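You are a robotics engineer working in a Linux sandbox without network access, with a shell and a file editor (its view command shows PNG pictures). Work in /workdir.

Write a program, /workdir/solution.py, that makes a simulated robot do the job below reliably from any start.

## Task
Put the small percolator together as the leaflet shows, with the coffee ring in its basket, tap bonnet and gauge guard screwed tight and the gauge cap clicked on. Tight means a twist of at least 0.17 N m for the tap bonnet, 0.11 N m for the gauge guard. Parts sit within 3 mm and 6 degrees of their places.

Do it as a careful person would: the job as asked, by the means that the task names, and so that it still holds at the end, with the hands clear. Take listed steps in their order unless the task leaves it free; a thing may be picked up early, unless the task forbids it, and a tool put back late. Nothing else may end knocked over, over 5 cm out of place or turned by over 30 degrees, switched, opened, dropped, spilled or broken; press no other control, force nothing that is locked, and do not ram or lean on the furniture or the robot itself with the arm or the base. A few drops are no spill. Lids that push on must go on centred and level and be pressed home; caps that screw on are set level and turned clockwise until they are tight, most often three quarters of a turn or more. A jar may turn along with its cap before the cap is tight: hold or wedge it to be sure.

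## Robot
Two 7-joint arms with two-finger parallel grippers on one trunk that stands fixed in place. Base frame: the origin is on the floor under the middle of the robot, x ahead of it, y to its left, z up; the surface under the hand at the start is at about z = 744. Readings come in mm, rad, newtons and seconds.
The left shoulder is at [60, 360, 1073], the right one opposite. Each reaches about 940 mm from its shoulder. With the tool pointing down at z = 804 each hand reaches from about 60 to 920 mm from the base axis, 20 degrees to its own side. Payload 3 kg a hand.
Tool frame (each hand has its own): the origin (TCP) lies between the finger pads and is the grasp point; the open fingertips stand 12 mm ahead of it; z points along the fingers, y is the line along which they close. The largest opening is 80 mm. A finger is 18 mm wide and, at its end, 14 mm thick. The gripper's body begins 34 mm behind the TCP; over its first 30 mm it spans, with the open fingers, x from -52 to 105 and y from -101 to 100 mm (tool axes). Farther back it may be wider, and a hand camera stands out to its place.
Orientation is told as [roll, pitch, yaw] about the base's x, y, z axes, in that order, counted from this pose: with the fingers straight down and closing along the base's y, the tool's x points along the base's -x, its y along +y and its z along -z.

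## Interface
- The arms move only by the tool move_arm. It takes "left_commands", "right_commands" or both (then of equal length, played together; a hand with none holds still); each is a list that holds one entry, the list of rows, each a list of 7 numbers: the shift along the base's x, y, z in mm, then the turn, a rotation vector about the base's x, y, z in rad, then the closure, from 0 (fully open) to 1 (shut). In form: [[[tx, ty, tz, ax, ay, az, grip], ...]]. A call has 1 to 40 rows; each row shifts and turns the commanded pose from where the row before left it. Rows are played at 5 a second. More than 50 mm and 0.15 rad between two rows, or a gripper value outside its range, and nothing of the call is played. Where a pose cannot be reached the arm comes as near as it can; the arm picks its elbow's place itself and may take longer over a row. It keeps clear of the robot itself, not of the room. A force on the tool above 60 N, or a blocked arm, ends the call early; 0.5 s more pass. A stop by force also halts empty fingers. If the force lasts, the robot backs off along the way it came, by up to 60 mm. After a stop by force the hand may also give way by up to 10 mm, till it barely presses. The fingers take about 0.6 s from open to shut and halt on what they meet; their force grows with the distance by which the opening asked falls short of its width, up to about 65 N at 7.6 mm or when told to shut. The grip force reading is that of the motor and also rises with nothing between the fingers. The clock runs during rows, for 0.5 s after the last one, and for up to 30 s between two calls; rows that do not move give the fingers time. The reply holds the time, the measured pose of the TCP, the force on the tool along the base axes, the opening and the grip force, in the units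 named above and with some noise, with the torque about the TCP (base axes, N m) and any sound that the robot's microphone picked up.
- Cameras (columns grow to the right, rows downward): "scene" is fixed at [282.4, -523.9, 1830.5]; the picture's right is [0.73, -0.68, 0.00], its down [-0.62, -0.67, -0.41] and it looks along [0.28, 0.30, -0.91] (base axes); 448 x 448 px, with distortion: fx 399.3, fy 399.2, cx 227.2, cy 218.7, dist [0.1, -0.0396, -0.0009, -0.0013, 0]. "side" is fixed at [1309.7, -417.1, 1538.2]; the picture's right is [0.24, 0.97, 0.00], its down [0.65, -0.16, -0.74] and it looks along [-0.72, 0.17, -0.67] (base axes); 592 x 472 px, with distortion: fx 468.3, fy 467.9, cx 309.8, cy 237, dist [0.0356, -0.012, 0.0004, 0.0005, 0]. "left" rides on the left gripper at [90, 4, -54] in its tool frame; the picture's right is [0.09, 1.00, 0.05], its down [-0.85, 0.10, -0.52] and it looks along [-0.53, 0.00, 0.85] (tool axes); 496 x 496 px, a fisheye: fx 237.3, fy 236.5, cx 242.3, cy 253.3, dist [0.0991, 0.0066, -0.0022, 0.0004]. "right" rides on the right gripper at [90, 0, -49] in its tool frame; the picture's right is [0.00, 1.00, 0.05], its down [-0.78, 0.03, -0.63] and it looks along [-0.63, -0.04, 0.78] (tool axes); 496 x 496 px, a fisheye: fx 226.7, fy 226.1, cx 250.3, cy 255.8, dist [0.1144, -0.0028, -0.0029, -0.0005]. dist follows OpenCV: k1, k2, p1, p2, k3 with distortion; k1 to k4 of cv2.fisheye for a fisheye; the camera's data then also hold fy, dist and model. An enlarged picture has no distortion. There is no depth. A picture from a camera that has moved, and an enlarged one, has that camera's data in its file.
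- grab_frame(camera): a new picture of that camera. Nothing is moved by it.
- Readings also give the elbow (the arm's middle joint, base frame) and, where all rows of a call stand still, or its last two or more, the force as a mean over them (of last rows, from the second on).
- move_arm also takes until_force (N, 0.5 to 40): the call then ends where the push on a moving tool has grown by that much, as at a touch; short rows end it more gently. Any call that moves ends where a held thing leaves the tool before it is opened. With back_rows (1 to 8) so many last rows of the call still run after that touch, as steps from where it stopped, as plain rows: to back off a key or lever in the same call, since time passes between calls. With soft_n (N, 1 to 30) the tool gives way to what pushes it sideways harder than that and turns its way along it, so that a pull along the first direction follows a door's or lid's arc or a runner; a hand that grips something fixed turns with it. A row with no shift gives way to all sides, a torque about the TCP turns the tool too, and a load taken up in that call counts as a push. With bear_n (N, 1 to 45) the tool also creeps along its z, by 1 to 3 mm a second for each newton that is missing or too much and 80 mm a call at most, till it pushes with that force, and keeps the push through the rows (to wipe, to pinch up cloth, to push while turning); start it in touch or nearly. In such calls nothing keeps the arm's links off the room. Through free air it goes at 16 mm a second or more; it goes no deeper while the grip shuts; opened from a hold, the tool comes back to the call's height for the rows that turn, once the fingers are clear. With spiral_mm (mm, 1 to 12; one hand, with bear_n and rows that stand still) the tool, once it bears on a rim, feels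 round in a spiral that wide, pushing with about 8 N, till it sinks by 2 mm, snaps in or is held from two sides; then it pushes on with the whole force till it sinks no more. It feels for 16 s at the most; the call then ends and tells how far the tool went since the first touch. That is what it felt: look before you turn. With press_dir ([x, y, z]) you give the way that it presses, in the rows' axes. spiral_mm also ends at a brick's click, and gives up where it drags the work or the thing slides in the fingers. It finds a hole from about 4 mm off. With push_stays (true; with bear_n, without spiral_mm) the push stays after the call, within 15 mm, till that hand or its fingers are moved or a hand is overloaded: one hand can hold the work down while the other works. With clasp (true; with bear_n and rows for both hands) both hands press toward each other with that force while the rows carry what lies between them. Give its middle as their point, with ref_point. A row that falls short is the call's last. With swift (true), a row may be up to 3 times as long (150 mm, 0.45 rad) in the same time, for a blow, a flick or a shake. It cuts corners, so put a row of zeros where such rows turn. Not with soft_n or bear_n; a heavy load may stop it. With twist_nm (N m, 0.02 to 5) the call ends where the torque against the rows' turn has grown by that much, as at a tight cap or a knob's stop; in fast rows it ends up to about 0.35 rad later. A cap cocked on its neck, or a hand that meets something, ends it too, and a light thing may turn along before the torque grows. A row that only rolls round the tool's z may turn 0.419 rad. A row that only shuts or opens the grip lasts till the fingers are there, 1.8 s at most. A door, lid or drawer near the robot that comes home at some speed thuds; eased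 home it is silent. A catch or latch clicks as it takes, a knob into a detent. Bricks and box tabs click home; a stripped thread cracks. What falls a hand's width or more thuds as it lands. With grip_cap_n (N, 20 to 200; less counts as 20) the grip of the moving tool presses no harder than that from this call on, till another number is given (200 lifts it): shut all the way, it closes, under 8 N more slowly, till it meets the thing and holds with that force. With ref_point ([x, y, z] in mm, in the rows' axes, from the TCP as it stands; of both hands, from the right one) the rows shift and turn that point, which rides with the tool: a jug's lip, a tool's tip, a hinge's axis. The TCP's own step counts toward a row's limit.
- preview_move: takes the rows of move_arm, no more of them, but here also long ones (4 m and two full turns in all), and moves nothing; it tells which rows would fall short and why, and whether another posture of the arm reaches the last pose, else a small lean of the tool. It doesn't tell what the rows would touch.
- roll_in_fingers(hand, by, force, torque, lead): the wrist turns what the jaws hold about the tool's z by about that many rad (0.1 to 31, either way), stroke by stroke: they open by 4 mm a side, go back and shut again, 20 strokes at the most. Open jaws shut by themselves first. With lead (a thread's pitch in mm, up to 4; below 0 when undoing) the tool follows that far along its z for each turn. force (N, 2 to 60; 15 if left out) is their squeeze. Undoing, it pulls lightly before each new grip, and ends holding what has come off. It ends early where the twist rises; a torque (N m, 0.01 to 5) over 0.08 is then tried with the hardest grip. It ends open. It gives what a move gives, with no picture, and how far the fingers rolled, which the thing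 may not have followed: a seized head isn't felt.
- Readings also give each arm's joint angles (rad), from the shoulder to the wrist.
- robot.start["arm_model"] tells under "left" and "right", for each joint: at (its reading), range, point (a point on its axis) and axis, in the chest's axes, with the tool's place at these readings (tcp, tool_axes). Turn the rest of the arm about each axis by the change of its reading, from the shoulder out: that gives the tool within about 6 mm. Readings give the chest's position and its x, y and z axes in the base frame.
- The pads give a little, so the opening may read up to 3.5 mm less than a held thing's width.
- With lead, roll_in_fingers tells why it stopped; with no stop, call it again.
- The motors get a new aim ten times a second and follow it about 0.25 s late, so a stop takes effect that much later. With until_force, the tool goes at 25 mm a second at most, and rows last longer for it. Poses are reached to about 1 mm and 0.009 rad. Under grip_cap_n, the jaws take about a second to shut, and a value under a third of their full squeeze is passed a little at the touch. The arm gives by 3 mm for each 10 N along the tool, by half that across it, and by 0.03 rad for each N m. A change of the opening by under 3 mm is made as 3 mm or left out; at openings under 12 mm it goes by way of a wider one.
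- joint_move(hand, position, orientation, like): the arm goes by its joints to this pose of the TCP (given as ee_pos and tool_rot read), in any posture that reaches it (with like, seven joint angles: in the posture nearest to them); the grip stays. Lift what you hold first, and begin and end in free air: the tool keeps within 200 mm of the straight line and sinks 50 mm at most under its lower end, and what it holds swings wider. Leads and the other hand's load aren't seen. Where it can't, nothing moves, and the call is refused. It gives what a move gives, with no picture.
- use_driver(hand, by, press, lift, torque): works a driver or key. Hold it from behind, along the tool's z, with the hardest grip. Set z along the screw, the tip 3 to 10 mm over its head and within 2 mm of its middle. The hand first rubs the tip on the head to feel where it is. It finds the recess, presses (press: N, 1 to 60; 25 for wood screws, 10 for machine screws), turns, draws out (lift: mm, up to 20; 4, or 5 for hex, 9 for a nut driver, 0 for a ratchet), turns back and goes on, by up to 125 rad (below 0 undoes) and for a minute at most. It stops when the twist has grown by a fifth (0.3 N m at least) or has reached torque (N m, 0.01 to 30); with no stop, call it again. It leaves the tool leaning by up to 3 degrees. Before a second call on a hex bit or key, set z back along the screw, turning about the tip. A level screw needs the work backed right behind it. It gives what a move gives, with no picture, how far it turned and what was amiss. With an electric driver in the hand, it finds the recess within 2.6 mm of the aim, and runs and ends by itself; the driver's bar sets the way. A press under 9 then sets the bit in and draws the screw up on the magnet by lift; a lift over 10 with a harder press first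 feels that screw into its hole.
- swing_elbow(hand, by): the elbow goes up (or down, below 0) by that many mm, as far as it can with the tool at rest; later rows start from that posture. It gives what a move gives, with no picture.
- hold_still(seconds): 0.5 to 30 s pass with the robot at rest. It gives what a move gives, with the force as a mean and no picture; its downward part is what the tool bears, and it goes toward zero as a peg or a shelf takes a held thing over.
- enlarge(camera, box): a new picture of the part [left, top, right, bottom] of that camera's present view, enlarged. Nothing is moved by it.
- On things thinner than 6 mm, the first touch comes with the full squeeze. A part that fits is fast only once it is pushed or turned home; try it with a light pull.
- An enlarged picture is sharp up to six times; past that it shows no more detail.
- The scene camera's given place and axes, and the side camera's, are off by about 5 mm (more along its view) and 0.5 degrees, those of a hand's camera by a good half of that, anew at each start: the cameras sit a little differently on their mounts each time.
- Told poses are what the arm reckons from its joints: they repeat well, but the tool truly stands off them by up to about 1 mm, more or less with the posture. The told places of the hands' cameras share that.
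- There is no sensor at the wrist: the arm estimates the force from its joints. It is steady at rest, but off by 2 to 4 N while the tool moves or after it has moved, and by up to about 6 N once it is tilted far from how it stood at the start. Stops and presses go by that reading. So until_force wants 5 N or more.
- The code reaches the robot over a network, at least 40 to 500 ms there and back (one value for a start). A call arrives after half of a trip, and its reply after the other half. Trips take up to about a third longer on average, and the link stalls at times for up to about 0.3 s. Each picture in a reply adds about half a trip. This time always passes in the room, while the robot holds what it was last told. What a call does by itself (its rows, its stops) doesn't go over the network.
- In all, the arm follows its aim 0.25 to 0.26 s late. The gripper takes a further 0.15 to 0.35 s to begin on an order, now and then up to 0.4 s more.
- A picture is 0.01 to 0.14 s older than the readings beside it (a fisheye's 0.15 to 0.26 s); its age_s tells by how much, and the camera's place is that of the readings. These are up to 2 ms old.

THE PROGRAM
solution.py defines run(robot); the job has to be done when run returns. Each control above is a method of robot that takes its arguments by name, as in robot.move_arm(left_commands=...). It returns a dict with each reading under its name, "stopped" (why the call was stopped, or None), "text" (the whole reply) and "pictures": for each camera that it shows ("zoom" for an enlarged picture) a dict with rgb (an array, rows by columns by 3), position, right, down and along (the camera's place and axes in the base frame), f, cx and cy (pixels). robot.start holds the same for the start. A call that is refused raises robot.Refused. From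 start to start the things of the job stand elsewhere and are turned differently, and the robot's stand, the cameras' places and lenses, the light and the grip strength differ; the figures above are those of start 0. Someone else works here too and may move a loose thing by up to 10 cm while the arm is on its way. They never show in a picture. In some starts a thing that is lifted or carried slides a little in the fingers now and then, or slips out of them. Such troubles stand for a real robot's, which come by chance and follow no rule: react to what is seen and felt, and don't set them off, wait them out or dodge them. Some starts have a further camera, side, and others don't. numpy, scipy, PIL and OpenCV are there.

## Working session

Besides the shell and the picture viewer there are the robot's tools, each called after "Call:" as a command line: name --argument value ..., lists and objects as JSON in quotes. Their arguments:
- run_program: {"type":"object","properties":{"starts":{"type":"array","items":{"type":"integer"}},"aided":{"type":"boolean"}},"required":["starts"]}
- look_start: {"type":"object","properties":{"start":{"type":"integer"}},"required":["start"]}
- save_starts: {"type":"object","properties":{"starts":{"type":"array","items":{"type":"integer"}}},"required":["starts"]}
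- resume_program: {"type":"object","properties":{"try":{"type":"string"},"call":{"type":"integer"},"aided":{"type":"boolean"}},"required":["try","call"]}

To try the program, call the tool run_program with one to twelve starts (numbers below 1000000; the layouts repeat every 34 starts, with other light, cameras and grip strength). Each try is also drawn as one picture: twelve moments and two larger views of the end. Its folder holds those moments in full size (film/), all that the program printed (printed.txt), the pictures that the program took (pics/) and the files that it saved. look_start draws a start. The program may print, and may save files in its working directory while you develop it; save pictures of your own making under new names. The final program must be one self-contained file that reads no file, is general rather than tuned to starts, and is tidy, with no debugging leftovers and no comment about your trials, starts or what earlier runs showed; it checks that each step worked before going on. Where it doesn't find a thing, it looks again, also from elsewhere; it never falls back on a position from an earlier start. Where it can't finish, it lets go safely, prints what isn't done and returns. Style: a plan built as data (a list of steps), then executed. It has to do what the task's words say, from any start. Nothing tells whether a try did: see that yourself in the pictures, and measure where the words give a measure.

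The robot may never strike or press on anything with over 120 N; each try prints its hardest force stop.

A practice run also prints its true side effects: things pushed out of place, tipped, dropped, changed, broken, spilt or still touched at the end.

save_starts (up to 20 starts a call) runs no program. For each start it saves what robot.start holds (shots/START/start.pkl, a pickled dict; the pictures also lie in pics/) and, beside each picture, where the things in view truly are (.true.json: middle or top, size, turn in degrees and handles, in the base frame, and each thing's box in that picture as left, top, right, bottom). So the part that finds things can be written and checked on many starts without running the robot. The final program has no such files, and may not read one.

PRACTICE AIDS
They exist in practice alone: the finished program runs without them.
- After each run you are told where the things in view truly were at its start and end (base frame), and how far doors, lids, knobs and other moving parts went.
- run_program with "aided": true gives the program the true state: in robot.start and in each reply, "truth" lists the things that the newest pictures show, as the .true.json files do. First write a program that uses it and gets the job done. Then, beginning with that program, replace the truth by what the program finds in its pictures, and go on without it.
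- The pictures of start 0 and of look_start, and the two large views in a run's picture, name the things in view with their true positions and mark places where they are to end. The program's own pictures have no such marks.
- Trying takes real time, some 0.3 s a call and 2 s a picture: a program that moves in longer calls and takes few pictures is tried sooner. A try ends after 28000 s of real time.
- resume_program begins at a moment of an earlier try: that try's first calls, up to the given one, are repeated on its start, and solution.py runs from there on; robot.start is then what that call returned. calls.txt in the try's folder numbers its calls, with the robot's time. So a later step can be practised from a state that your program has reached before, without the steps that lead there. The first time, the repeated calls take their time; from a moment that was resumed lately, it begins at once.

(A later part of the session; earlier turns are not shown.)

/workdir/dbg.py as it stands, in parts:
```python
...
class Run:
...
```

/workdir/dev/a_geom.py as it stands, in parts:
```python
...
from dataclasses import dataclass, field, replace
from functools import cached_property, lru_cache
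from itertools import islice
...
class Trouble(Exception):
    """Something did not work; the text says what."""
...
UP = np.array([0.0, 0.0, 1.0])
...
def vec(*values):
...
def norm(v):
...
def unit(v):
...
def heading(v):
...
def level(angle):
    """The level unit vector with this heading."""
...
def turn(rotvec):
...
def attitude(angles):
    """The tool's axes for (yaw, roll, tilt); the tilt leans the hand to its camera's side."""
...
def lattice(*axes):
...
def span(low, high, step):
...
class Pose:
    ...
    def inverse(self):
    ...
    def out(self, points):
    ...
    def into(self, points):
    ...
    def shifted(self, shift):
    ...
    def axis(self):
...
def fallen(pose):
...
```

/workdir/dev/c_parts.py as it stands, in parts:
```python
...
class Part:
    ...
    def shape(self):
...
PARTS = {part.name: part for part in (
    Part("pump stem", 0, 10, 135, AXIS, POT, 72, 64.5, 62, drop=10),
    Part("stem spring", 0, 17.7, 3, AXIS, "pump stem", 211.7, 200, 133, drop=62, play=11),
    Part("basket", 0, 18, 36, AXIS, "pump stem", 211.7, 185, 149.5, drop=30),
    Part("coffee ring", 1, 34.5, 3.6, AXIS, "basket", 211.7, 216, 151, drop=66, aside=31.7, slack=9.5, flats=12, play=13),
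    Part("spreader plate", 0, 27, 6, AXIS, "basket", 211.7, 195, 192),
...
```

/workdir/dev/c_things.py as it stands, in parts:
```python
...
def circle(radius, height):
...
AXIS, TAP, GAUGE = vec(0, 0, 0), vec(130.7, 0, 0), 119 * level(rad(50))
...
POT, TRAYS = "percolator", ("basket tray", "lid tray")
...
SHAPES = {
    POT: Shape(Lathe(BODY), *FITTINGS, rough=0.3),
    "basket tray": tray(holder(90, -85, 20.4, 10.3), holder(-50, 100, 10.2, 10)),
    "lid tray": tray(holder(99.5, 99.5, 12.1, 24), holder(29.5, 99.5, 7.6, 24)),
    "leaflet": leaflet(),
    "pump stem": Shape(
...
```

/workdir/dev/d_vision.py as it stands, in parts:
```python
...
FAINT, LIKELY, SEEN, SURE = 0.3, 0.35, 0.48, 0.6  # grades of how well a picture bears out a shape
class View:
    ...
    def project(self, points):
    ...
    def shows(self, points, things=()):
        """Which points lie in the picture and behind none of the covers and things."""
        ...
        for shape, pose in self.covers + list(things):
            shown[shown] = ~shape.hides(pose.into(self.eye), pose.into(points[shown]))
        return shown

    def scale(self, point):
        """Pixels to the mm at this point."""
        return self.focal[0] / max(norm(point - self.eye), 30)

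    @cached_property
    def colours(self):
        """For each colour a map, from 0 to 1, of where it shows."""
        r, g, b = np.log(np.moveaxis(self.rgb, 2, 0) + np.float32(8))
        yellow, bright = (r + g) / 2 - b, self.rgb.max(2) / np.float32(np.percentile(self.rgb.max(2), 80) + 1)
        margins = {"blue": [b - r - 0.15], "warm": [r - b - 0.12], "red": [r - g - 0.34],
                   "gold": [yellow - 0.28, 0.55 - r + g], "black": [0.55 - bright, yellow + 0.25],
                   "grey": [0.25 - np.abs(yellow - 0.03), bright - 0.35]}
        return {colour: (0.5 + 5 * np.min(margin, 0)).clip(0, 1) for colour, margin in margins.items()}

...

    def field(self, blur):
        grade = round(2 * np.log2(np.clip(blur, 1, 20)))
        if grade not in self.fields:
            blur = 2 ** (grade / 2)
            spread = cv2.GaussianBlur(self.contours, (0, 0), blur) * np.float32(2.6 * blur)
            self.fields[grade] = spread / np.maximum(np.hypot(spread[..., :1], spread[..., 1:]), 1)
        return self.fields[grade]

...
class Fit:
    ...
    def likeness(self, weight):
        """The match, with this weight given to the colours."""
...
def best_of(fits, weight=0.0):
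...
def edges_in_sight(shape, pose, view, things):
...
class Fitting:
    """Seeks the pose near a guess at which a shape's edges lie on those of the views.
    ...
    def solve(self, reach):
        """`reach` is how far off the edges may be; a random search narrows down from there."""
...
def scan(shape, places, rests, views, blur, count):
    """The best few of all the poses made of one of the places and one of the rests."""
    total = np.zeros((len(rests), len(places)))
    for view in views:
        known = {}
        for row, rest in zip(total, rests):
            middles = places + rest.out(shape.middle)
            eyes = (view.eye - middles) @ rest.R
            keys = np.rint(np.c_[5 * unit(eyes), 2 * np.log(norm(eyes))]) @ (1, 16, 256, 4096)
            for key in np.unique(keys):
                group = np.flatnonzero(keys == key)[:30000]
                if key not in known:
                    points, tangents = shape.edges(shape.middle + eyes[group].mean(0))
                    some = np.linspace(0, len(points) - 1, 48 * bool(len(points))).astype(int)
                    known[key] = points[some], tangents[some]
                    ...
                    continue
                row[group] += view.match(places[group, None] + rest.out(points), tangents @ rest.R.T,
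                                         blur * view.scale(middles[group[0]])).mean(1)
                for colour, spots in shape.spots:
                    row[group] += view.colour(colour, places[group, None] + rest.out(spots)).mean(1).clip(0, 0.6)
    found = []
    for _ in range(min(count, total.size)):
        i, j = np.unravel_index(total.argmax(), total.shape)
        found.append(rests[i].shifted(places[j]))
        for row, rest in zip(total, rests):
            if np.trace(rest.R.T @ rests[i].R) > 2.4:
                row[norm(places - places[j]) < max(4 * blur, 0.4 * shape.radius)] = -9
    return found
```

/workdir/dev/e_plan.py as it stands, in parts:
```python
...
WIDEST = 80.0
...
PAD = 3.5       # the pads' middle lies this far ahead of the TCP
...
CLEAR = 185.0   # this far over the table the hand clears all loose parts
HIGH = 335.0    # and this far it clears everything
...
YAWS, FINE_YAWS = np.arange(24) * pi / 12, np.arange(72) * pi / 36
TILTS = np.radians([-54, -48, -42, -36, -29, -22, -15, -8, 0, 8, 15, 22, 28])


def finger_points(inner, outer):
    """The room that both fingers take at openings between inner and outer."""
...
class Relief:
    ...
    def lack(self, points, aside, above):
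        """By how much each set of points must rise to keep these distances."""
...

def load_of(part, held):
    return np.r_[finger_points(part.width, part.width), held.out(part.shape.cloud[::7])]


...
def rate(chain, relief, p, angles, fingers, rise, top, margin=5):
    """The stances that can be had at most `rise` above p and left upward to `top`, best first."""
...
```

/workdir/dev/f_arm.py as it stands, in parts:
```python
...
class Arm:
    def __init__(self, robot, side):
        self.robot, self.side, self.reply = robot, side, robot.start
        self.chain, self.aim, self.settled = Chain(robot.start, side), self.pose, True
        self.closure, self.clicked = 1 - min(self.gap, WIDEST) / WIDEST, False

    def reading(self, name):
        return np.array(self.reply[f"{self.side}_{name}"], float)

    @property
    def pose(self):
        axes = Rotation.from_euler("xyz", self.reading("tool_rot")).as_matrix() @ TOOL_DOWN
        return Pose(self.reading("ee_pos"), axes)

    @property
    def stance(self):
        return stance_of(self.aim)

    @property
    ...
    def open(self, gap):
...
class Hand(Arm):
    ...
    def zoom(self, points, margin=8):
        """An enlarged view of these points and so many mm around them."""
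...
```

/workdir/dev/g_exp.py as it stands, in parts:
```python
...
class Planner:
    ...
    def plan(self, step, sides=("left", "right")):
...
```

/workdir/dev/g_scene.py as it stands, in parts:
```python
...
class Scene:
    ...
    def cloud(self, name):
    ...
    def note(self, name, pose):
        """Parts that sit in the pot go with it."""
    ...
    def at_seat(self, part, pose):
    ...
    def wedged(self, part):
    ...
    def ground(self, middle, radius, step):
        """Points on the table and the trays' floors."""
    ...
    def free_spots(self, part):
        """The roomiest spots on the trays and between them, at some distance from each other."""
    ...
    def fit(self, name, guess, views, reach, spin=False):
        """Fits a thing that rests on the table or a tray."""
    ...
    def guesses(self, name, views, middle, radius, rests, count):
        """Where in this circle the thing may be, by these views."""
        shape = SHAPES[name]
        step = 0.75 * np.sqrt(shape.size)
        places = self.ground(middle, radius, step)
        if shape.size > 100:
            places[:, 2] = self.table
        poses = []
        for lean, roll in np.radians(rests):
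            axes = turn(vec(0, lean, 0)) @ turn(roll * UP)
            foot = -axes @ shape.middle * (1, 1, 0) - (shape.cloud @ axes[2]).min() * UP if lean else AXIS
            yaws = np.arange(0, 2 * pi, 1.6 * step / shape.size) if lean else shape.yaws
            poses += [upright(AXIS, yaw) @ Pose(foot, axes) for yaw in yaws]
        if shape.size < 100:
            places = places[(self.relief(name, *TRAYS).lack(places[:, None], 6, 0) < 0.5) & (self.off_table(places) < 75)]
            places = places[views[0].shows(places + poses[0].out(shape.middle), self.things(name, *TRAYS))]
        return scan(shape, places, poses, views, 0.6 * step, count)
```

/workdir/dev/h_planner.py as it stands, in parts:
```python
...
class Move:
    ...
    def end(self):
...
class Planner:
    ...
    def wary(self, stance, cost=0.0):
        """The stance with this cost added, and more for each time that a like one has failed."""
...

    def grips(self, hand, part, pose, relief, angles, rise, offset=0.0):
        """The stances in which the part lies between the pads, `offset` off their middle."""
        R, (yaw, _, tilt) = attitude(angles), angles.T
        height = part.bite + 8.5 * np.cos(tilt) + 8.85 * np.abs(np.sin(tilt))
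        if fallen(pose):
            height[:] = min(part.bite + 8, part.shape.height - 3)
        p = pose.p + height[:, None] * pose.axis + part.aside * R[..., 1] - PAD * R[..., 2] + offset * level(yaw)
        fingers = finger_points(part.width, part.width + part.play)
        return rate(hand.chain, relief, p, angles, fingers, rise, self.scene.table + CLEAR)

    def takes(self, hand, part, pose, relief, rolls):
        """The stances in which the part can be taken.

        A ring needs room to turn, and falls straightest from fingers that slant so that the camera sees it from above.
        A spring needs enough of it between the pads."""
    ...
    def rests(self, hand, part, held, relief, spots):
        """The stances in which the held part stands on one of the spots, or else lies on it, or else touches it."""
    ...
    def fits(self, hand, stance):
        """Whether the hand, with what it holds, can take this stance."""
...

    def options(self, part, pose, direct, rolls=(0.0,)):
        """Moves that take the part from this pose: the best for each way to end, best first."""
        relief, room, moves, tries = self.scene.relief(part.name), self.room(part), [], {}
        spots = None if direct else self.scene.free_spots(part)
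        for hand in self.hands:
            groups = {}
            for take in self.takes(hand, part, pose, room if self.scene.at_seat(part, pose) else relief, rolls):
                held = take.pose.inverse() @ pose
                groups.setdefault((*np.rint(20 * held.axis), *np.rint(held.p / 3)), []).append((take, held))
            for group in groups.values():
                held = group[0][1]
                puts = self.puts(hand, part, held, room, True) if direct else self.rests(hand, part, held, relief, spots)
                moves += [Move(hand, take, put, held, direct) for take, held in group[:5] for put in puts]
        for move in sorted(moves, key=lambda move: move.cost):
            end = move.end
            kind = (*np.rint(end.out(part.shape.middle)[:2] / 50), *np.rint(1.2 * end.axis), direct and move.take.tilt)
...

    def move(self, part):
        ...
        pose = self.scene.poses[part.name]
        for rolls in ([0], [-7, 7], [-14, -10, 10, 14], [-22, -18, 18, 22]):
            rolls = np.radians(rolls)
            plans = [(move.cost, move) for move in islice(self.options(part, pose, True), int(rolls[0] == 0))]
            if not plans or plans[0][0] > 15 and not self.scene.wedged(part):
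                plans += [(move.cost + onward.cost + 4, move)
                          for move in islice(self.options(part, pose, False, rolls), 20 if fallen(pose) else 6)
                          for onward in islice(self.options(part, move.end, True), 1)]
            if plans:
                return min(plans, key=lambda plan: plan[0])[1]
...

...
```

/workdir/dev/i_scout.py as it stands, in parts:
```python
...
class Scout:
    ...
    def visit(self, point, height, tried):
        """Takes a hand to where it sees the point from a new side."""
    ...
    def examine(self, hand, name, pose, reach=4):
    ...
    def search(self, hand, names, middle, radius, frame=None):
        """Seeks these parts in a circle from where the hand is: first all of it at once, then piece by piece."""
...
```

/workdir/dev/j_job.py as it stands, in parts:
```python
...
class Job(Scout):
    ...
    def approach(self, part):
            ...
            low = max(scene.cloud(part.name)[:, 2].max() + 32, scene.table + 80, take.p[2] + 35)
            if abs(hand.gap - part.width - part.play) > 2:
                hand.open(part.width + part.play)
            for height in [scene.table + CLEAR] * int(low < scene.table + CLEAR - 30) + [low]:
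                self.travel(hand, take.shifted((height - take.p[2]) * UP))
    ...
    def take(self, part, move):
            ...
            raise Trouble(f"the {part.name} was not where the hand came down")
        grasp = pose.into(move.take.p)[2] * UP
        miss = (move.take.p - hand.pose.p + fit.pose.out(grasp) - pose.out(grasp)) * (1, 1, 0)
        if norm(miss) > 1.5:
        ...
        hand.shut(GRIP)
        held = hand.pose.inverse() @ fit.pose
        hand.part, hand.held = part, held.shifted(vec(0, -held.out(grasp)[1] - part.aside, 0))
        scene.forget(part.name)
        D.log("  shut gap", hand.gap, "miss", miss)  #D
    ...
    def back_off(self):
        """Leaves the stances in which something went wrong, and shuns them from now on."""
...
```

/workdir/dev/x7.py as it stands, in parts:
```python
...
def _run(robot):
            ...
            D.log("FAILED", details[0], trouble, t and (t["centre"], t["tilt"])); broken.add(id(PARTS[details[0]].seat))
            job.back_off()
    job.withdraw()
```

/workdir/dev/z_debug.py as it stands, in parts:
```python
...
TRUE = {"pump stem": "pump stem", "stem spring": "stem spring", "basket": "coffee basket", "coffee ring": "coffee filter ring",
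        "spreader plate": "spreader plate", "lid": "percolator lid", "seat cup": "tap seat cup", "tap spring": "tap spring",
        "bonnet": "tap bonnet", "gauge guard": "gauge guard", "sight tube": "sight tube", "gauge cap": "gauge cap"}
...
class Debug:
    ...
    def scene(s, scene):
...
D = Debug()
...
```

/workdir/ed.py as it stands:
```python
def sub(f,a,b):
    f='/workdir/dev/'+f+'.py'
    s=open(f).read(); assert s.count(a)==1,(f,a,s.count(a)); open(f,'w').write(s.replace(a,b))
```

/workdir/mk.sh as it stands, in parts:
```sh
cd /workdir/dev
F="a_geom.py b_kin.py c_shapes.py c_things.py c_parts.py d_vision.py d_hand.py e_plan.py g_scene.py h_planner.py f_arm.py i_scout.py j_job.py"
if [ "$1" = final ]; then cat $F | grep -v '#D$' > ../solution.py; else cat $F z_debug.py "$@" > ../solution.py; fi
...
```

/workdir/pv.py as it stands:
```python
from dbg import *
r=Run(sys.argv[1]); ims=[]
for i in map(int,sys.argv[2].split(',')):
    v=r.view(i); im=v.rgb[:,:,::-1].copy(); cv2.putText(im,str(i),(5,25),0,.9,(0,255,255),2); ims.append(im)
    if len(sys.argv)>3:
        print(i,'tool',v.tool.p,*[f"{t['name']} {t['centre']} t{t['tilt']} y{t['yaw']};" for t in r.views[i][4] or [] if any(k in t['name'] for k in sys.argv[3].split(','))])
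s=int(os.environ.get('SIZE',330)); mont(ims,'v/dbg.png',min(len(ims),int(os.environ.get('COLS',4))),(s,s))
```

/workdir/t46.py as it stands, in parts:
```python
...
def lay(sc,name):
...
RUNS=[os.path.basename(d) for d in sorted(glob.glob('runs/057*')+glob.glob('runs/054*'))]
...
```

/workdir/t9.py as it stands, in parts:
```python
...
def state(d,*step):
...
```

```bash
cd /workdir && export OMP_NUM_THREADS=1 OPENBLAS_NUM_THREADS=1; python3 - <<'E'
from ed import sub
sub('e_plan','''def load_of(part, held):''','''def opening(part, skew):
    """How far the fingers open to take a part that lies between them at this angle."""
    return part.play + (part.width + 18 * abs(sin(skew))) / cos(skew)


def pinched(part, pose, grasp):
    """How a part at this pose in the tool's frame lies once the pads have swung it square at this point of its axis."""
    square = Pose(pose.out(grasp), turn(np.arcsin(pose.axis[1]) * unit(np.cross((0, 1, 0), pose.axis))))
    return (square @ pose.shifted(-square.p)).shifted(vec(0, -square.p[1] - part.aside, 0))


def load_of(part, held):''')
sub('h_planner','''    def grips(self, hand, part, pose, relief, angles, rise, offset=0.0):
        """The stances in which the part lies between the pads, `offset` off their middle."""
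        R, (yaw, _, tilt) = attitude(angles), angles.T
        height = part.bite + 8.5 * np.cos(tilt) + 8.85 * np.abs(np.sin(tilt))
        if fallen(pose):
            height[:] = min(part.bite + 8, part.shape.height - 3)
        p = pose.p + height[:, None] * pose.axis + part.aside * R[..., 1] - PAD * R[..., 2] + offset * level(yaw)
        fingers = finger_points(part.width, part.width + part.play)
        return rate(hand.chain, relief, p, angles, fingers, rise, self.scene.table + CLEAR)

    def takes(self, hand, part, pose, relief, rolls):
        """The stances in which the part can be taken.

        A ring''','''    def grips(self, hand, part, pose, relief, angles, rise, offset=0.0, skew=0.0):
        """The stances in which the part lies between the pads, `offset` off their middle."""
        R, (yaw, _, tilt) = attitude(angles), angles.T
        height = part.bite + 8.5 * np.cos(tilt) + 8.85 * np.abs(np.sin(tilt))
        if fallen(pose):
            height[:] = min(part.bite + 8, part.shape.height - 3)
        p = pose.p + height[:, None] * pose.axis + part.aside * R[..., 1] - PAD * R[..., 2] + offset * level(yaw)
        fingers = finger_points(part.width, opening(part, skew))
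        return rate(hand.chain, relief, p, angles, fingers, rise, self.scene.table + CLEAR)

    def snatches(self, hand, part, pose, relief, skew):
        """The stances in which a lying part can be taken anywhere along its length, and by so much aslant."""
        if not fallen(pose) or opening(part, skew) > WIDEST + 4:
            return []
        angles = lattice(heading(pose.axis) + np.unique([-skew, skew, pi - skew, pi + skew]), [0], TILTS)
        bites = span(part.bite, 8, 15) if part.bite > 100 else [part.bite]
        return [self.wary(take) for bite in bites
                for take in self.grips(hand, replace(part, bite=bite), pose, relief, angles, 8, skew=skew)]

    def takes(self, hand, part, pose, relief, rolls=(0.0,)):
        """The stances in which the part can be taken.

        A ring''')
sub('h_planner','''    def options(self, part, pose, direct, rolls=(0.0,)):
        """Moves that take the part from this pose: the best for each way to end, best first."""''','''    def options(self, part, pose, direct, takes):
        """Moves that take the part from this pose in one of these ways: the best for each way to end, best first."""''')
sub('h_planner','''            for take in self.takes(hand, part, pose, room if self.scene.at_seat(part, pose) else relief, rolls):
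                held = take.pose.inverse() @ pose
''','''            for take in takes(hand, part, pose, room if self.scene.at_seat(part, pose) else relief):
                held = take.pose.inverse() @ pose
                held = pinched(part, held, held.into(PAD * UP)[2] * UP) if fallen(pose) else held
''')
sub('h_planner','''        for rolls in ([0], [-7, 7], [-14, -10, 10, 14], [-22, -18, 18, 22]):
            rolls = np.radians(rolls)
            plans = [(move.cost, move) for move in islice(self.options(part, pose, True), int(rolls[0] == 0))]
            if not plans or plans[0][0] > 15 and not self.scene.wedged(part):
                plans += [(move.cost + onward.cost + 4, move)
                          for move in islice(self.options(part, pose, False, rolls), 20 if fallen(pose) else 6)
                          for onward in islice(self.options(part, move.end, True), 1)]
''','''        plans = [(move.cost, move) for move in islice(self.options(part, pose, True, self.takes), 1)]
        for takes in ([partial(self.takes, rolls=np.radians(rolls)) for rolls in ROLLS]
                      + [partial(self.snatches, skew=rad(skew)) for skew in SKEWS]):
            if not plans or plans[0][0] > 15 and not self.scene.wedged(part):
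                plans += [(move.cost + onward.cost + 4, move)
                          for move in islice(self.options(part, pose, False, takes), 20 if fallen(pose) else 6)
                          for onward in islice(self.options(part, move.end, True, self.takes), 1)]
''')
sub('e_plan','''TILTS = np.radians([-54, -48, -42, -36, -29, -22, -15, -8, 0, 8, 15, 22, 28])
''','''TILTS = np.radians([-54, -48, -42, -36, -29, -22, -15, -8, 0, 8, 15, 22, 28])
# Ever more awkward ways to take a part where there is little room, in degrees.
ROLLS, SKEWS = ([0], [-7, 7], [-14, -10, 10, 14], [-22, -18, 18, 22]), (0, 18, 34, 46, 56)
''')
sub('a_geom','from functools import cached_property, lru_cache','from functools import cached_property, lru_cache, partial')
E
sed -n '/^def unit/,/^def wrap/p;/^def span/,/^def box/p' dev/a_geom.py
cat > t47.py <<'E'
from t46 import *
for name in sys.argv[1:]:
    o=[]
    for d in RUNS:
        sc,H,PL=state(d,'fit',name); part=PARTS[name]
        if fallen(sc.poses[name]) and name=='gauge guard': continue
        pose=sc.poses[name]=lay(sc,name); t=time.time()
        m=PL.move(part)
        o.append('%s/%.0fs'%('-' if not m else ('D' if m.direct else 'R%.0f'%np.degrees(m.end.lean))+'s%.0f'%np.degrees(np.arcsin(abs(pose.axis@m.take.pose.R[:,1]))),time.time()-t))
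    print(name,*o)
E
python3 t47.py "pump stem" "gauge guard" "sight tube" bonnet "seat cup" "tap spring" "gauge cap" "stem spring"
```

```text
def unit(v):
    return v / (norm(v)[..., None] + 1e-12)


def wrap(angle):
def span(low, high, step):
    return np.linspace(low, high, ceil(abs(high - low) / step) + 1)


def box_points(low, high, step):
Still running in the background as job /tmp/bash_jobs.1000/473326999981 (pid 14540).
```

```bash
sleep 240; cat /tmp/bash_jobs.1000/473326999981/stdout | tail -9; cat /tmp/bash_jobs.1000/473326999981/stderr
```

```text
    return v / (norm(v)[..., None] + 1e-12)


def wrap(angle):
def span(low, high, step):
    return np.linspace(low, high, ceil(abs(high - low) / step) + 1)


def box_points(low, high, step):
```

```bash
kill -- -$(cat /tmp/bash_jobs.1000/473326999981/pid); cd /workdir && export OMP_NUM_THREADS=1 OPENBLAS_NUM_THREADS=1; sed -i "s/^    print(name,\*o)/        print(o[-1],end=' ',flush=True)\n    print(name)/" t47.py; (timeout 280 python3 t47.py "pump stem" > o1.txt 2>&1 &) ; timeout 280 python3 t47.py "sight tube"; echo; cat o1.txt
```

```text
-/1s R90s0/15s Ds0/8s Ds0/11s R90s0/6s R90s56/12s R90s0/7s Ds0/8s R0s18/12s Ds0/9s R90s0/8s R90s0/9s R90s46/7s Ds0/7s sight tube

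-/15s -/8s -/21s -/1s -/24s -/17s -/1s -/9s R0s0/10s R0s0/9s -/2s -/3s 
```

```bash
cd /workdir && export OMP_NUM_THREADS=1 OPENBLAS_NUM_THREADS=1; python3 - <<'E'
from ed import sub
sub('h_planner','''            if not plans or plans[0][0] > 15 and not self.scene.wedged(part):
                plans += [(move.cost + onward.cost + 4, move)
                          for move in islice(self.options(part, pose, False, takes), 20 if fallen(pose) else 6)
                          for onward in islice(self.options(part, move.end, True, self.takes), 1)]
            if plans:
                return min(plans, key=lambda plan: plan[0])[1]
''','''            easy = plans and (plans[0][0] < 15 or self.scene.wedged(part))
            relays = list(islice(self.options(part, pose, False, takes), 0 if easy else 20 if fallen(pose) else 6))
            plans += [(move.cost + onward.cost + 4, move)
                      for move in relays for onward in islice(self.options(part, move.end, True, self.takes), 1)]
            if plans:
                return min(plans, key=lambda plan: plan[0])[1]
            for move in relays:
                if fallen(move.end) and self.stands_up(part, move.end):
                    return move
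''')
sub('h_planner','''    def move(self, part):''','''    def stands_up(self, part, pose):
        """Whether a part that lies like this can be stood up in one move."""
        relief, spots = self.scene.relief(part.name), self.scene.free_spots(part)
        return any(not fallen(rest.pose @ take.pose.inverse() @ pose)
                   for hand in self.hands for take in self.takes(hand, part, pose, relief) if abs(take.tilt) > rad(20)
                   for rest in self.rests(hand, part, take.pose.inverse() @ pose, relief, spots)[:1])

    def move(self, part):''')
E
cat > t48.py <<'E'
from t46 import *
name=sys.argv[1]
for d in RUNS[int(sys.argv[2])::2]:
    sc,H,PL=state(d,'fit',name); part=PARTS[name]; pose=sc.poses[name]=lay(sc,name)
    for k in range(4):
        t=time.time(); m=PL.move(part)
        print('%s/%.0fs'%('-' if not m else ('D' if m.direct else 'R%.0f'%np.degrees(m.end.lean))+'s%.0f t%.0f>%.0f'%(np.degrees(np.arcsin(abs(pose.axis@m.take.pose.R[:,1]))),np.degrees(m.take.tilt),np.degrees(m.put.tilt)),time.time()-t),end=' ',flush=True)
        if not m or m.direct: break
        pose=sc.poses[name]=m.end
    print()
E
(timeout 500 python3 t48.py "pump stem" 0 > o1.txt 2>&1 &) ; timeout 500 python3 t48.py "pump stem" 1; sleep 20; echo; cat o1.txt
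```

```text
R96s0 t-29>-29/5s R96s0 t-22>-22/5s R96s0 t-22>-22/5s R96s0 t-22>-22/5s 
-/2s 
R96s0 t8>8/4s R0s0 t-42>54/9s Ds0 t0>-0/1s 
R96s46 t22>25/6s R0s0 t-42>54/13s Ds0 t0>0/1s 
R96s0 t0>0/13s R0s0 t-42>54/10s Ds0 t0>0/1s 
-/3s 
-/47s 

R96s0 t0>0/6s R0s0 t-36>60/5s Ds0 t0>-0/1s 
R96s56 t-29>-34/5s R0s0 t-36>60/7s Ds0 t15>15/1s 
R0s18 t-36>60/10s Ds0 t0>0/1s 
R0s0 t22>-74/8s Ds0 t0>0/1s 
R96s0 t0>0/4s R0s0 t-42>54/8s Ds0 t0>-0/1s 
-/3s 
-/25s 
```

```bash
cd /workdir && export OMP_NUM_THREADS=1 OPENBLAS_NUM_THREADS=1; python3 - <<'E'
from ed import sub
sub('h_planner','''        for move in sorted(moves, key=lambda move: move.cost):
            end = move.end''','''        for move in sorted(moves, key=lambda move: (fallen(move.end), move.cost)):
            end = move.end''')
sub('h_planner','''    @property
    def end(self):''','''    @cached_property
    def end(self):''')
sub('h_planner','0 if easy else 20 if','0 if easy else 28 if')
sub('h_planner','''the best for each way to end, best first."""''','''the best for each way to end, upright ends first."""''')
sub('j_job','''            if abs(hand.gap - part.width - part.play) > 2:
                hand.open(part.width + part.play)
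''','''            gap = opening(part, np.arcsin(scene.poses[part.name].axis @ take.pose.R[:, 1]) * fallen(scene.poses[part.name]))
            if abs(hand.gap - gap) > 2:
                hand.open(gap)
''')
sub('j_job','''        grasp = pose.into(move.take.p)[2] * UP
''','''        grasp = pose.into(move.take.pose.out(PAD * UP))[2] * UP
''')
sub('j_job','''        held = hand.pose.inverse() @ fit.pose
        hand.part, hand.held = part, held.shifted(vec(0, -held.out(grasp)[1] - part.aside, 0))
''','''        hand.part, hand.held = part, pinched(part, hand.pose, fit.pose)
''')
sub('e_plan','''def pinched(part, pose, grasp):
    """How a part at this pose in the tool's frame lies once the pads have swung it square at this point of its axis."""
    square = Pose(pose.out(grasp), turn(np.arcsin(pose.axis[1]) * unit(np.cross((0, 1, 0), pose.axis))))
    return (square @ pose.shifted(-square.p)).shifted(vec(0, -square.p[1] - part.aside, 0))
''','''def pinched(part, tool, pose):
    """A part's pose in the tool's frame once the pads have centred it, and swung it square if it lies."""
    held = tool.inverse() @ pose
    swing = fallen(pose) * np.arcsin(held.axis[1]) * unit(np.cross((0, 1, 0), held.axis))
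    grasp = held.out(held.into(PAD * UP)[2] * UP)
    return Pose(vec(grasp[0], -part.aside, grasp[2]), turn(swing)) @ held.shifted(-grasp)
''')
sub('h_planner','''                held = take.pose.inverse() @ pose
                held = pinched(part, held, held.into(PAD * UP)[2] * UP) if fallen(pose) else held
''','''                held = pinched(part, take.pose, pose)
''')
E
python3 pv.py 055_start116 113,114,117,131,134 ; grep -n "" runs/055_start116/calls.txt | sed -n 112,120p | cut -c1-100
```

```text
112:112 107.0 s move_arm
113:113 108.8 s move_arm
114:114 109.2 s enlarge
115:115 109.9 s enlarge
116:116 110.2 s enlarge
117:117 114.5 s move_arm
118:118 114.9 s grab_frame
119:119 116.2 s enlarge
120:120 116.6 s enlargeTraceback (most recent call last):
  File "/workdir/pv.py", line 4, in <module>
    v=r.view(i); im=v.rgb[:,:,::-1].copy(); cv2.putText(im,str(i),(5,25),0,.9,(0,255,255),2); ims.append(im)
  File "/workdir/dbg.py", line 10, in view
    meta,mount,gap,tool,tr,n=s.views[i]
                             ~~~~~~~^^^
KeyError: 113
```

```bash
cd /workdir && export OMP_NUM_THREADS=1 OPENBLAS_NUM_THREADS=1; python3 - <<'E'
from ed import sub
sub('d_vision','''    def field(self, blur):''','''    def without(self, things):
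        """The view with the edges of its covers and of these things wiped out."""
        view, kept = copy(self), np.ones(self.rgb.shape[:2], np.uint8)
        for shape, pose in self.covers + things:
            points, tangents, _ = edges_in_sight(shape, pose, self, ())
            ends = self.project(pose.out(np.stack([points - 3 * tangents, points + 3 * tangents], 1)))
            cv2.polylines(kept, list(np.rint(ends).astype(np.int32)), False, 0, 3)
        view.contours, view.fields = self.contours * kept[..., None], {}
        return view

    def field(self, blur):''')
sub('d_vision','''    """The best few of all the poses made of one of the places and one of the rests."""
    total = np.zeros((len(rests), len(places)))
    for view in views:
        known = {}
        for row, rest in zip(total, rests):
''','''    """The best few of all the poses made of one of the rests and one of the places, which may differ by rest."""
    grids = np.broadcast_to(places, (len(rests), *places.shape[-2:]))
    total = np.zeros(grids.shape[:2])
    for view in views:
        known = {}
        for row, rest, places in zip(total, rests, grids):
''')
sub('d_vision','''        found.append(rests[i].shifted(places[j]))
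        for row, rest in zip(total, rests):
            if np.trace(rest.R.T @ rests[i].R) > 2.4:
                row[norm(places - places[j]) < max(4 * blur, 0.4 * shape.radius)] = -9
''','''        found.append(rests[i].shifted(grids[i, j]))
        for row, rest, places in zip(total, rests, grids):
            if np.trace(rest.R.T @ rests[i].R) > 2.4:
                row[norm(places - grids[i, j]) < max(4 * blur, 0.4 * shape.radius)] = -9
''')
sub('g_scene','''        return scan(shape, places, poses, views, 0.6 * step, count)
''','''        return scan(shape, places, poses, views, 0.6 * step, count)

    def perched(self, name, views, middle, radius):
        """Fits a part that has fallen into this circle; it may lie at any slant, and on or in other things."""
        shape, relief, things = SHAPES[name], self.relief(name), self.things(name)
        step, views = 0.75 * np.sqrt(shape.size), [view.without(things) for view in views]
        places, swing, hull = self.ground(middle, radius, step), 2 * step / shape.size, shape.cloud[::ceil(len(shape.cloud) / 80)]
        rests = [Pose(AXIS, turn(lean * level(yaw))) @ Pose(-shape.middle) for lean in span(0, 1.9 if shape.lying else 0.7, swing)
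                 for yaw in span(0, 2 * pi, swing / (sin(lean) + 1e-3))[1:]]
        lifts = vec(*(relief.lack(places[:, None] + rest.out(hull), 2, 0) for rest in rests))
        return best_of((Fitting(shape, guess, views, (5, 5, 8, 0.12, 0.12, 0.12), things).solve(8)
                        for guess in scan(shape, places + lifts[..., None] * UP, rests, views, 0.6 * step, 12)), 0.35)
''')
E
cat > t49.py <<'E'
from t9 import *
for run,name,c0,c1 in [('055_start116','pump stem',112,190),('056_start124','basket',128,300),('056_start125','pump stem',64,150),('056_start126','pump stem',64,150),('056_start126','seat cup',173,370),('056_start123','coffee ring',160,225),('056_start121','spreader plate',205,256)]:
    r=Run(run); sc,H,PL=state(run,'fit',name); V=[]
    for i in sorted(r.views):
        if c0<=i<=c1:
            t=next((t for t in r.views[i][4] or [] if t['name']==TRUE[name]),None)
            if t:
                v=r.view(i); c=vec(*t['centre']); s=v.scale(c)
                if s<2.6 and v.shows(c+circle(SHAPES[name].radius,0)).mean()>.7: V.append((s,i,v,c,t['tilt']))
    V.sort(key=lambda x:-x[0]); a=V[0]; b=next((x for x in V if norm(x[2].eye-a[2].eye)>60),None)
    if not b: print(run,'one view'); continue
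    t=time.time(); f=sc.perched(name,[a[2],b[2]],a[3]+(40,30,0),140)
    print(run,name,'scales %.1f %.1f'%(a[0],b[0]),'m %.2f s %.2f c %.2f'%(f.match,f.sight,f.colour),f.pose.out(SHAPES[name].middle)-a[3],'lean %.0f/%d'%(np.degrees(f.pose.lean),a[4]),'%.0fs'%(time.time()-t))
E
python3 t49.py
```

```text
055_start116 pump stem scales 2.3 1.5 m 0.54 s 0.99 c 1.00 [-1.05  0.17 -0.25] lean 0/0 21s
056_start124 basket scales 2.6 2.5 m 0.44 s 0.87 c 1.00 [ 0.21 -0.38 -0.11] lean 8/8 3s
056_start125 pump stem scales 2.3 2.0 m 0.24 s 0.97 c 1.00 [ 1.74  1.09 -2.28] lean 71/73 12s
056_start126 pump stem scales 2.5 1.2 m 0.36 s 0.16 c 1.00 [-58.97 -11.04  12.03] lean 31/36 12s
056_start126 seat cup scales 1.8 1.6 m 0.45 s 0.93 c 1.00 [-0.87 -1.75 -2.04] lean 0/0 8s
056_start123 coffee ring scales 2.2 0.5 m 0.25 s 0.83 c 1.00 [ 34.85 -65.96  61.78] lean 16/117 3s
056_start121 spreader plate scales 2.4 0.9 m 0.57 s 1.00 c 1.00 [ 0.19  0.81 12.7 ] lean 0/180 4s
```

```bash
cd /workdir && export OMP_NUM_THREADS=1 OPENBLAS_NUM_THREADS=1; python3 - <<'E'
from ed import sub
sub('g_scene','''        step, views = 0.75 * np.sqrt(shape.size), [view.without(things) for view in views]
''','''        step, bare = 0.75 * np.sqrt(shape.size), [view.without(things) for view in views]
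''')
sub('g_scene','''        return best_of((Fitting(shape, guess, views, (5, 5, 8, 0.12, 0.12, 0.12), things).solve(8)
                        for guess in scan(shape, places + lifts[..., None] * UP, rests, views, 0.6 * step, 12)), 0.35)
''','''        fits = [Fitting(shape, guess, bare, (5, 5, 8, 0.12, 0.12, 0.12), things).solve(8)
                for guess in scan(shape, places + lifts[..., None] * UP, rests, bare, 0.6 * step, 12)]
        return Fitting(shape, max(fits, key=Fit.evidence).pose, views, (2, 2, 3, 0.05, 0.05, 0.05), things).solve(3)
''')
sub('d_vision','''        return self.match * (1 - weight * (1 - self.colour))
''','''        return self.match * (1 - weight * (1 - self.colour))

    def evidence(self):
        """How sure it is that the thing is there; a match of few of its edges tells little."""
        return self.likeness(0.35) * min(1, self.sight / 0.6)
''')
sub('g_scene','''            swing = 0.3 if shape.spins > 1 else reach / 150 * (len(shape.pieces) > 1)
            doubt, turns = (reach, reach, 0.8 * (name not in TRAYS), 0, 0, swing), shape.spins if spin else 1
''','''            tip, swing = 0.04 * (guess.lean > 0.06), 0.3 if shape.spins > 1 else reach / 150 * (len(shape.pieces) > 1)
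            doubt, turns = (reach, reach, 0.8 * (name not in TRAYS), tip, tip, swing), shape.spins if spin else 1
''')
sub('i_scout','''                        score = fit.likeness(0.35) * min(1, fit.sight / 0.6) - handicap
''','''                        score = fit.evidence() - handicap
''')
sub('i_scout','''        pieces = [(middle + 0.7 * radius * way, 0.5 * radius) for way in [AXIS, *level(np.arange(6) * pi / 3)]]
''','''        pieces = [(middle + 0.7 * radius * way, 0.5 * radius) for way in ROSETTE]
''')
sub('i_scout','''class Scout:''','''ROSETTE = [AXIS, *level(np.arange(6) * pi / 3)]


class Scout:''')
sub('i_scout','''    def find(self, name, near, radius, tried=()):''','''    def rummage(self, name, near):
        """Seeks a lost part in views from two sides at once, since it may lie askew on or in something."""
        scene, tried, views = self.scene, [], []
        middles = [vec(*near[:2], scene.table) + 190 * way for way in ROSETTE]
        for _ in range(2):
            hand = self.visit(near, HIGH + 30, tried)
            views.append([hand.zoom(middle + np.r_[circle(140, 0), circle(110, 130)]) for middle in middles])
        for middle, *pair in zip(middles, *views):
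            fit = scene.perched(name, pair, middle, 125)
            D.fit("perched", name, fit, fit.pose)  #D
            if fit.evidence() > SEEN:
                return scene.note(name, fit.pose)
            self.hunches[name] += [(fit.evidence(), fit.pose)] * int(fit.evidence() > FAINT)

    def find(self, name, near, radius, tried=()):''')
sub('i_scout','''        for middle, size, height in ([(near, radius, CLEAR + 50), (near, 300, HIGH), (near, radius, CLEAR + 50)]
                                     + [(point, 350, HIGH) for point in around]):
            missing = [other for other in PARTS if other not in scene.poses]
            self.search(self.visit(middle, height, tried), missing, middle, size)
            if name in scene.poses:
''','''        for count, (middle, size, height) in enumerate([(near, radius, CLEAR + 50), (near, 300, HIGH), (near, radius, CLEAR + 50)]
                                                       + [(point, 350, HIGH) for point in around]):
            with suppress(OutOfReach):
                missing = [other for other in PARTS if other not in scene.poses]
                self.search(self.visit(middle, height, tried), missing, middle, size)
                if count == 2 and name in scene.last and name not in scene.poses:
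                    self.rummage(name, near)
            if name in scene.poses:
''')
sub('i_scout','''            fits.append(self.examine(self.visit(pose.out(middle), CLEAR, []), name, pose))
''','''            with suppress(OutOfReach):
                fits.append(self.examine(self.visit(pose.out(middle), pose.p[2] - scene.table + CLEAR, []), name, pose))
''')
sub('h_planner','''raise Trouble("no hand can look there")''','''raise OutOfReach("no hand can look there")''')
sub('a_geom','''class DeadEnd(Trouble):''','''class OutOfReach(Trouble):
    """A place cannot be looked at."""


class DeadEnd(Trouble):''')
E
python3 t49.py; python3 - <<'E'
s=open('/workdir/dev/x7.py').read()
s=s.replace('''            job.back_off()
''','''            job.back_off(); job.scene.poses.setdefault(details[0], Pose(vec(1200, 900, 0)))
        if D.calls > 1100: break
''')
open('/workdir/dev/x7.py','w').write(s)
E
cat rs.sh dev/x5.py
```

```text
055_start116 pump stem scales 2.3 1.5 m 0.64 s 1.00 c 1.00 [-1.    0.12 -0.19] lean 0/0 21s
056_start124 basket scales 2.6 2.5 m 0.45 s 0.87 c 1.00 [ 0.24 -0.36 -0.1 ] lean 7/8 3s
056_start125 pump stem scales 2.3 2.0 m 0.23 s 0.96 c 1.00 [ 1.58  0.83 -1.89] lean 71/73 11s
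056_start126 pump stem scales 2.5 1.2 m 0.24 s 0.28 c 0.79 [-64.99  15.58  52.99] lean 22/36 10s
056_start126 seat cup scales 1.8 1.6 m 0.58 s 0.94 c 1.00 [-0.9  -1.76 -2.12] lean 1/0 7s
056_start123 coffee ring scales 2.2 0.5 m 0.27 s 0.80 c 1.00 [46.77 24.03 66.53] lean 24/117 3s
056_start121 spreader plate scales 2.4 0.9 m 0.59 s 1.00 c 1.00 [ 0.24  0.83 12.7 ] lean 0/180 4s
# usage: rs.sh run action part count extra.py
python3 rs.py "$1" "$2" "$3" $4; [ -n "$5" ] && cat dev/$5 >> solution.py; true

def _init2(self, robot):
    _init(self, robot)
    for h in self.hands:
        h.reply = type(robot).start; h.aim = h.pose; h.closure = 1 - h.gap / 80
    h = min(self.hands, key=lambda h: h.gap)
    self.scene.forget(PLAN[0][1]); self.scene.last[PLAN[0][1]] = h.pose.p
Job.__init__ = _init2
```

```bash
cd /workdir && ls && ls dev && cat mk.sh && cat dev/x7.py 2>/dev/null || cat x7.py; wc -l dev/*.py | tail -30
```

```text
__pycache__
cal1.pkl
cal1.py
cal2.pkl
cal2.py
cases.pkl
ck.py
dbg.py
dev
dev_old1
dev_old2
dev_old3
dev_old4
dev_old5
dev_old6
dev_old7
dev_old8
dims.py
dl.sh
ed.py
hl.sh
lg.sh
lib.py
mk.sh
mkworlds.py
mont.py
o1.txt
o2.txt
pics
pv.py
rect.py
rg.py
rs.py
rs.sh
rt.py
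runs
shots
sm.sh
solution.py
st.sh
start0
t1.py
t10.py
t11.py
t12.py
t13.py
t14.py
t15.py
t16.py
t17.py
t18.py
t19.py
t2.py
t20.py
t21.py
t22.py
t23.py
t24.py
t25.py
t26.py
t27.py
t28.py
t29.py
t3.py
t30.py
t31.py
t32.py
t33.py
t34.py
t35.py
t36.py
t37.py
t38.py
t39.py
t4.py
t40.py
t41.py
t42.py
t43.py
t43.txt
t44.py
t45.py
t46.py
t47.py
t48.py
t49.py
t5.py
t6.py
t7.py
t8.py
t9.py
tq.py
tr.py
tsk.py
ty.py
ty2.py
v
worlds.pkl
a_geom.py
b_kin.py
base0.py
c_parts.py
c_shapes.py
c_shapes_old.py
c_things.py
d_hand.py
d_vision.py
e1.py
e2.py
e3.py
e4.py
e5.py
e6.py
e_plan.py
f_arm.py
g_exp.py
g_scene.py
h_exp.py
h_planner.py
i_scout.py
j_job.py
x1.py
x2.py
x3.py
x4.py
x5.py
x6.py
x7.py
xe.py
xr.py
xv.py
z_debug.py
cd /workdir/dev
F="a_geom.py b_kin.py c_shapes.py c_things.py c_parts.py d_vision.py d_hand.py e_plan.py g_scene.py h_planner.py f_arm.py i_scout.py j_job.py"
if [ "$1" = final ]; then cat $F | grep -v '#D$' > ../solution.py; else cat $F z_debug.py "$@" > ../solution.py; fi
python -c "import ast;ast.parse(open('../solution.py').read())" && wc -l ../solution.py; python -m pyflakes ../solution.py 2>/dev/null | head

import random
RNG, DROPS = random.Random(), set()
_follow = Arm.follow
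def follow(self, stances):
    part = getattr(self, "part", None)
    if part and part.name in DROPS and len(stances) > 5:
        DROPS.discard(part.name)
        k = RNG.randrange(1, len(stances) - 1)
        _follow(self, stances[:k])
        self.closure = 1 - min(part.width + 25, 80) / 80
        poses = [self.aim]
        for s in stances[k:k + 3]: poses += line(poses[-1], s.pose, 42)
        self.play(poses[1:4]); self.shut(GRIP)
        self.frame(); t = D.T.get(TRUE[part.name])
        D.log("DROPPED", part.name, self.pose.p, t and (t["centre"], t["tilt"]))
        raise Trouble("test drop")
    _follow(self, stances)
Arm.follow = follow
def _run(robot):
    RNG.seed(repr(robot.start["left_ee_pos"]) + repr(robot.start["chest position"]))
    DROPS.update(n for n in PARTS if RNG.random() < {"pump stem": .45, "stem spring": .2, "gauge cap": 1, "sight tube": .7, "bonnet": .8, "lid": .8}.get(n, .55))
    job = Job(D.wrap(robot)); broken = set()
    for index, (action, *details) in enumerate(PLAN):
        if action in ("screw", "plumb") or details and id(PARTS[details[0]].seat) in broken: continue
        try:
            D.log("STEP", action, *details); D.dump(job, PLAN[index])
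            getattr(job, action)(*details)
        except Trouble as trouble:
            t = D.T.get(TRUE[details[0]])
            D.log("FAILED", details[0], trouble, t and (t["centre"], t["tilt"])); broken.add(id(PARTS[details[0]].seat))
            job.back_off(); job.scene.poses.setdefault(details[0], Pose(vec(1200, 900, 0)))
        if D.calls > 1100: break
    job.withdraw()
    58 dev/c_shapes_old.py
    90 dev/c_things.py
    27 dev/d_hand.py
   233 dev/d_vision.py
    16 dev/e1.py
    51 dev/e2.py
    17 dev/e3.py
    13 dev/e4.py
    26 dev/e5.py
    40 dev/e6.py
   175 dev/e_plan.py
   198 dev/f_arm.py
    98 dev/g_exp.py
   183 dev/g_scene.py
   117 dev/h_exp.py
   224 dev/h_planner.py
   210 dev/i_scout.py
   547 dev/j_job.py
    18 dev/x1.py
    40 dev/x2.py
     1 dev/x3.py
     1 dev/x4.py
     8 dev/x5.py
    12 dev/x6.py
    34 dev/x7.py
    45 dev/xe.py
    12 dev/xr.py
     2 dev/xv.py
    77 dev/z_debug.py
  3072 total
```

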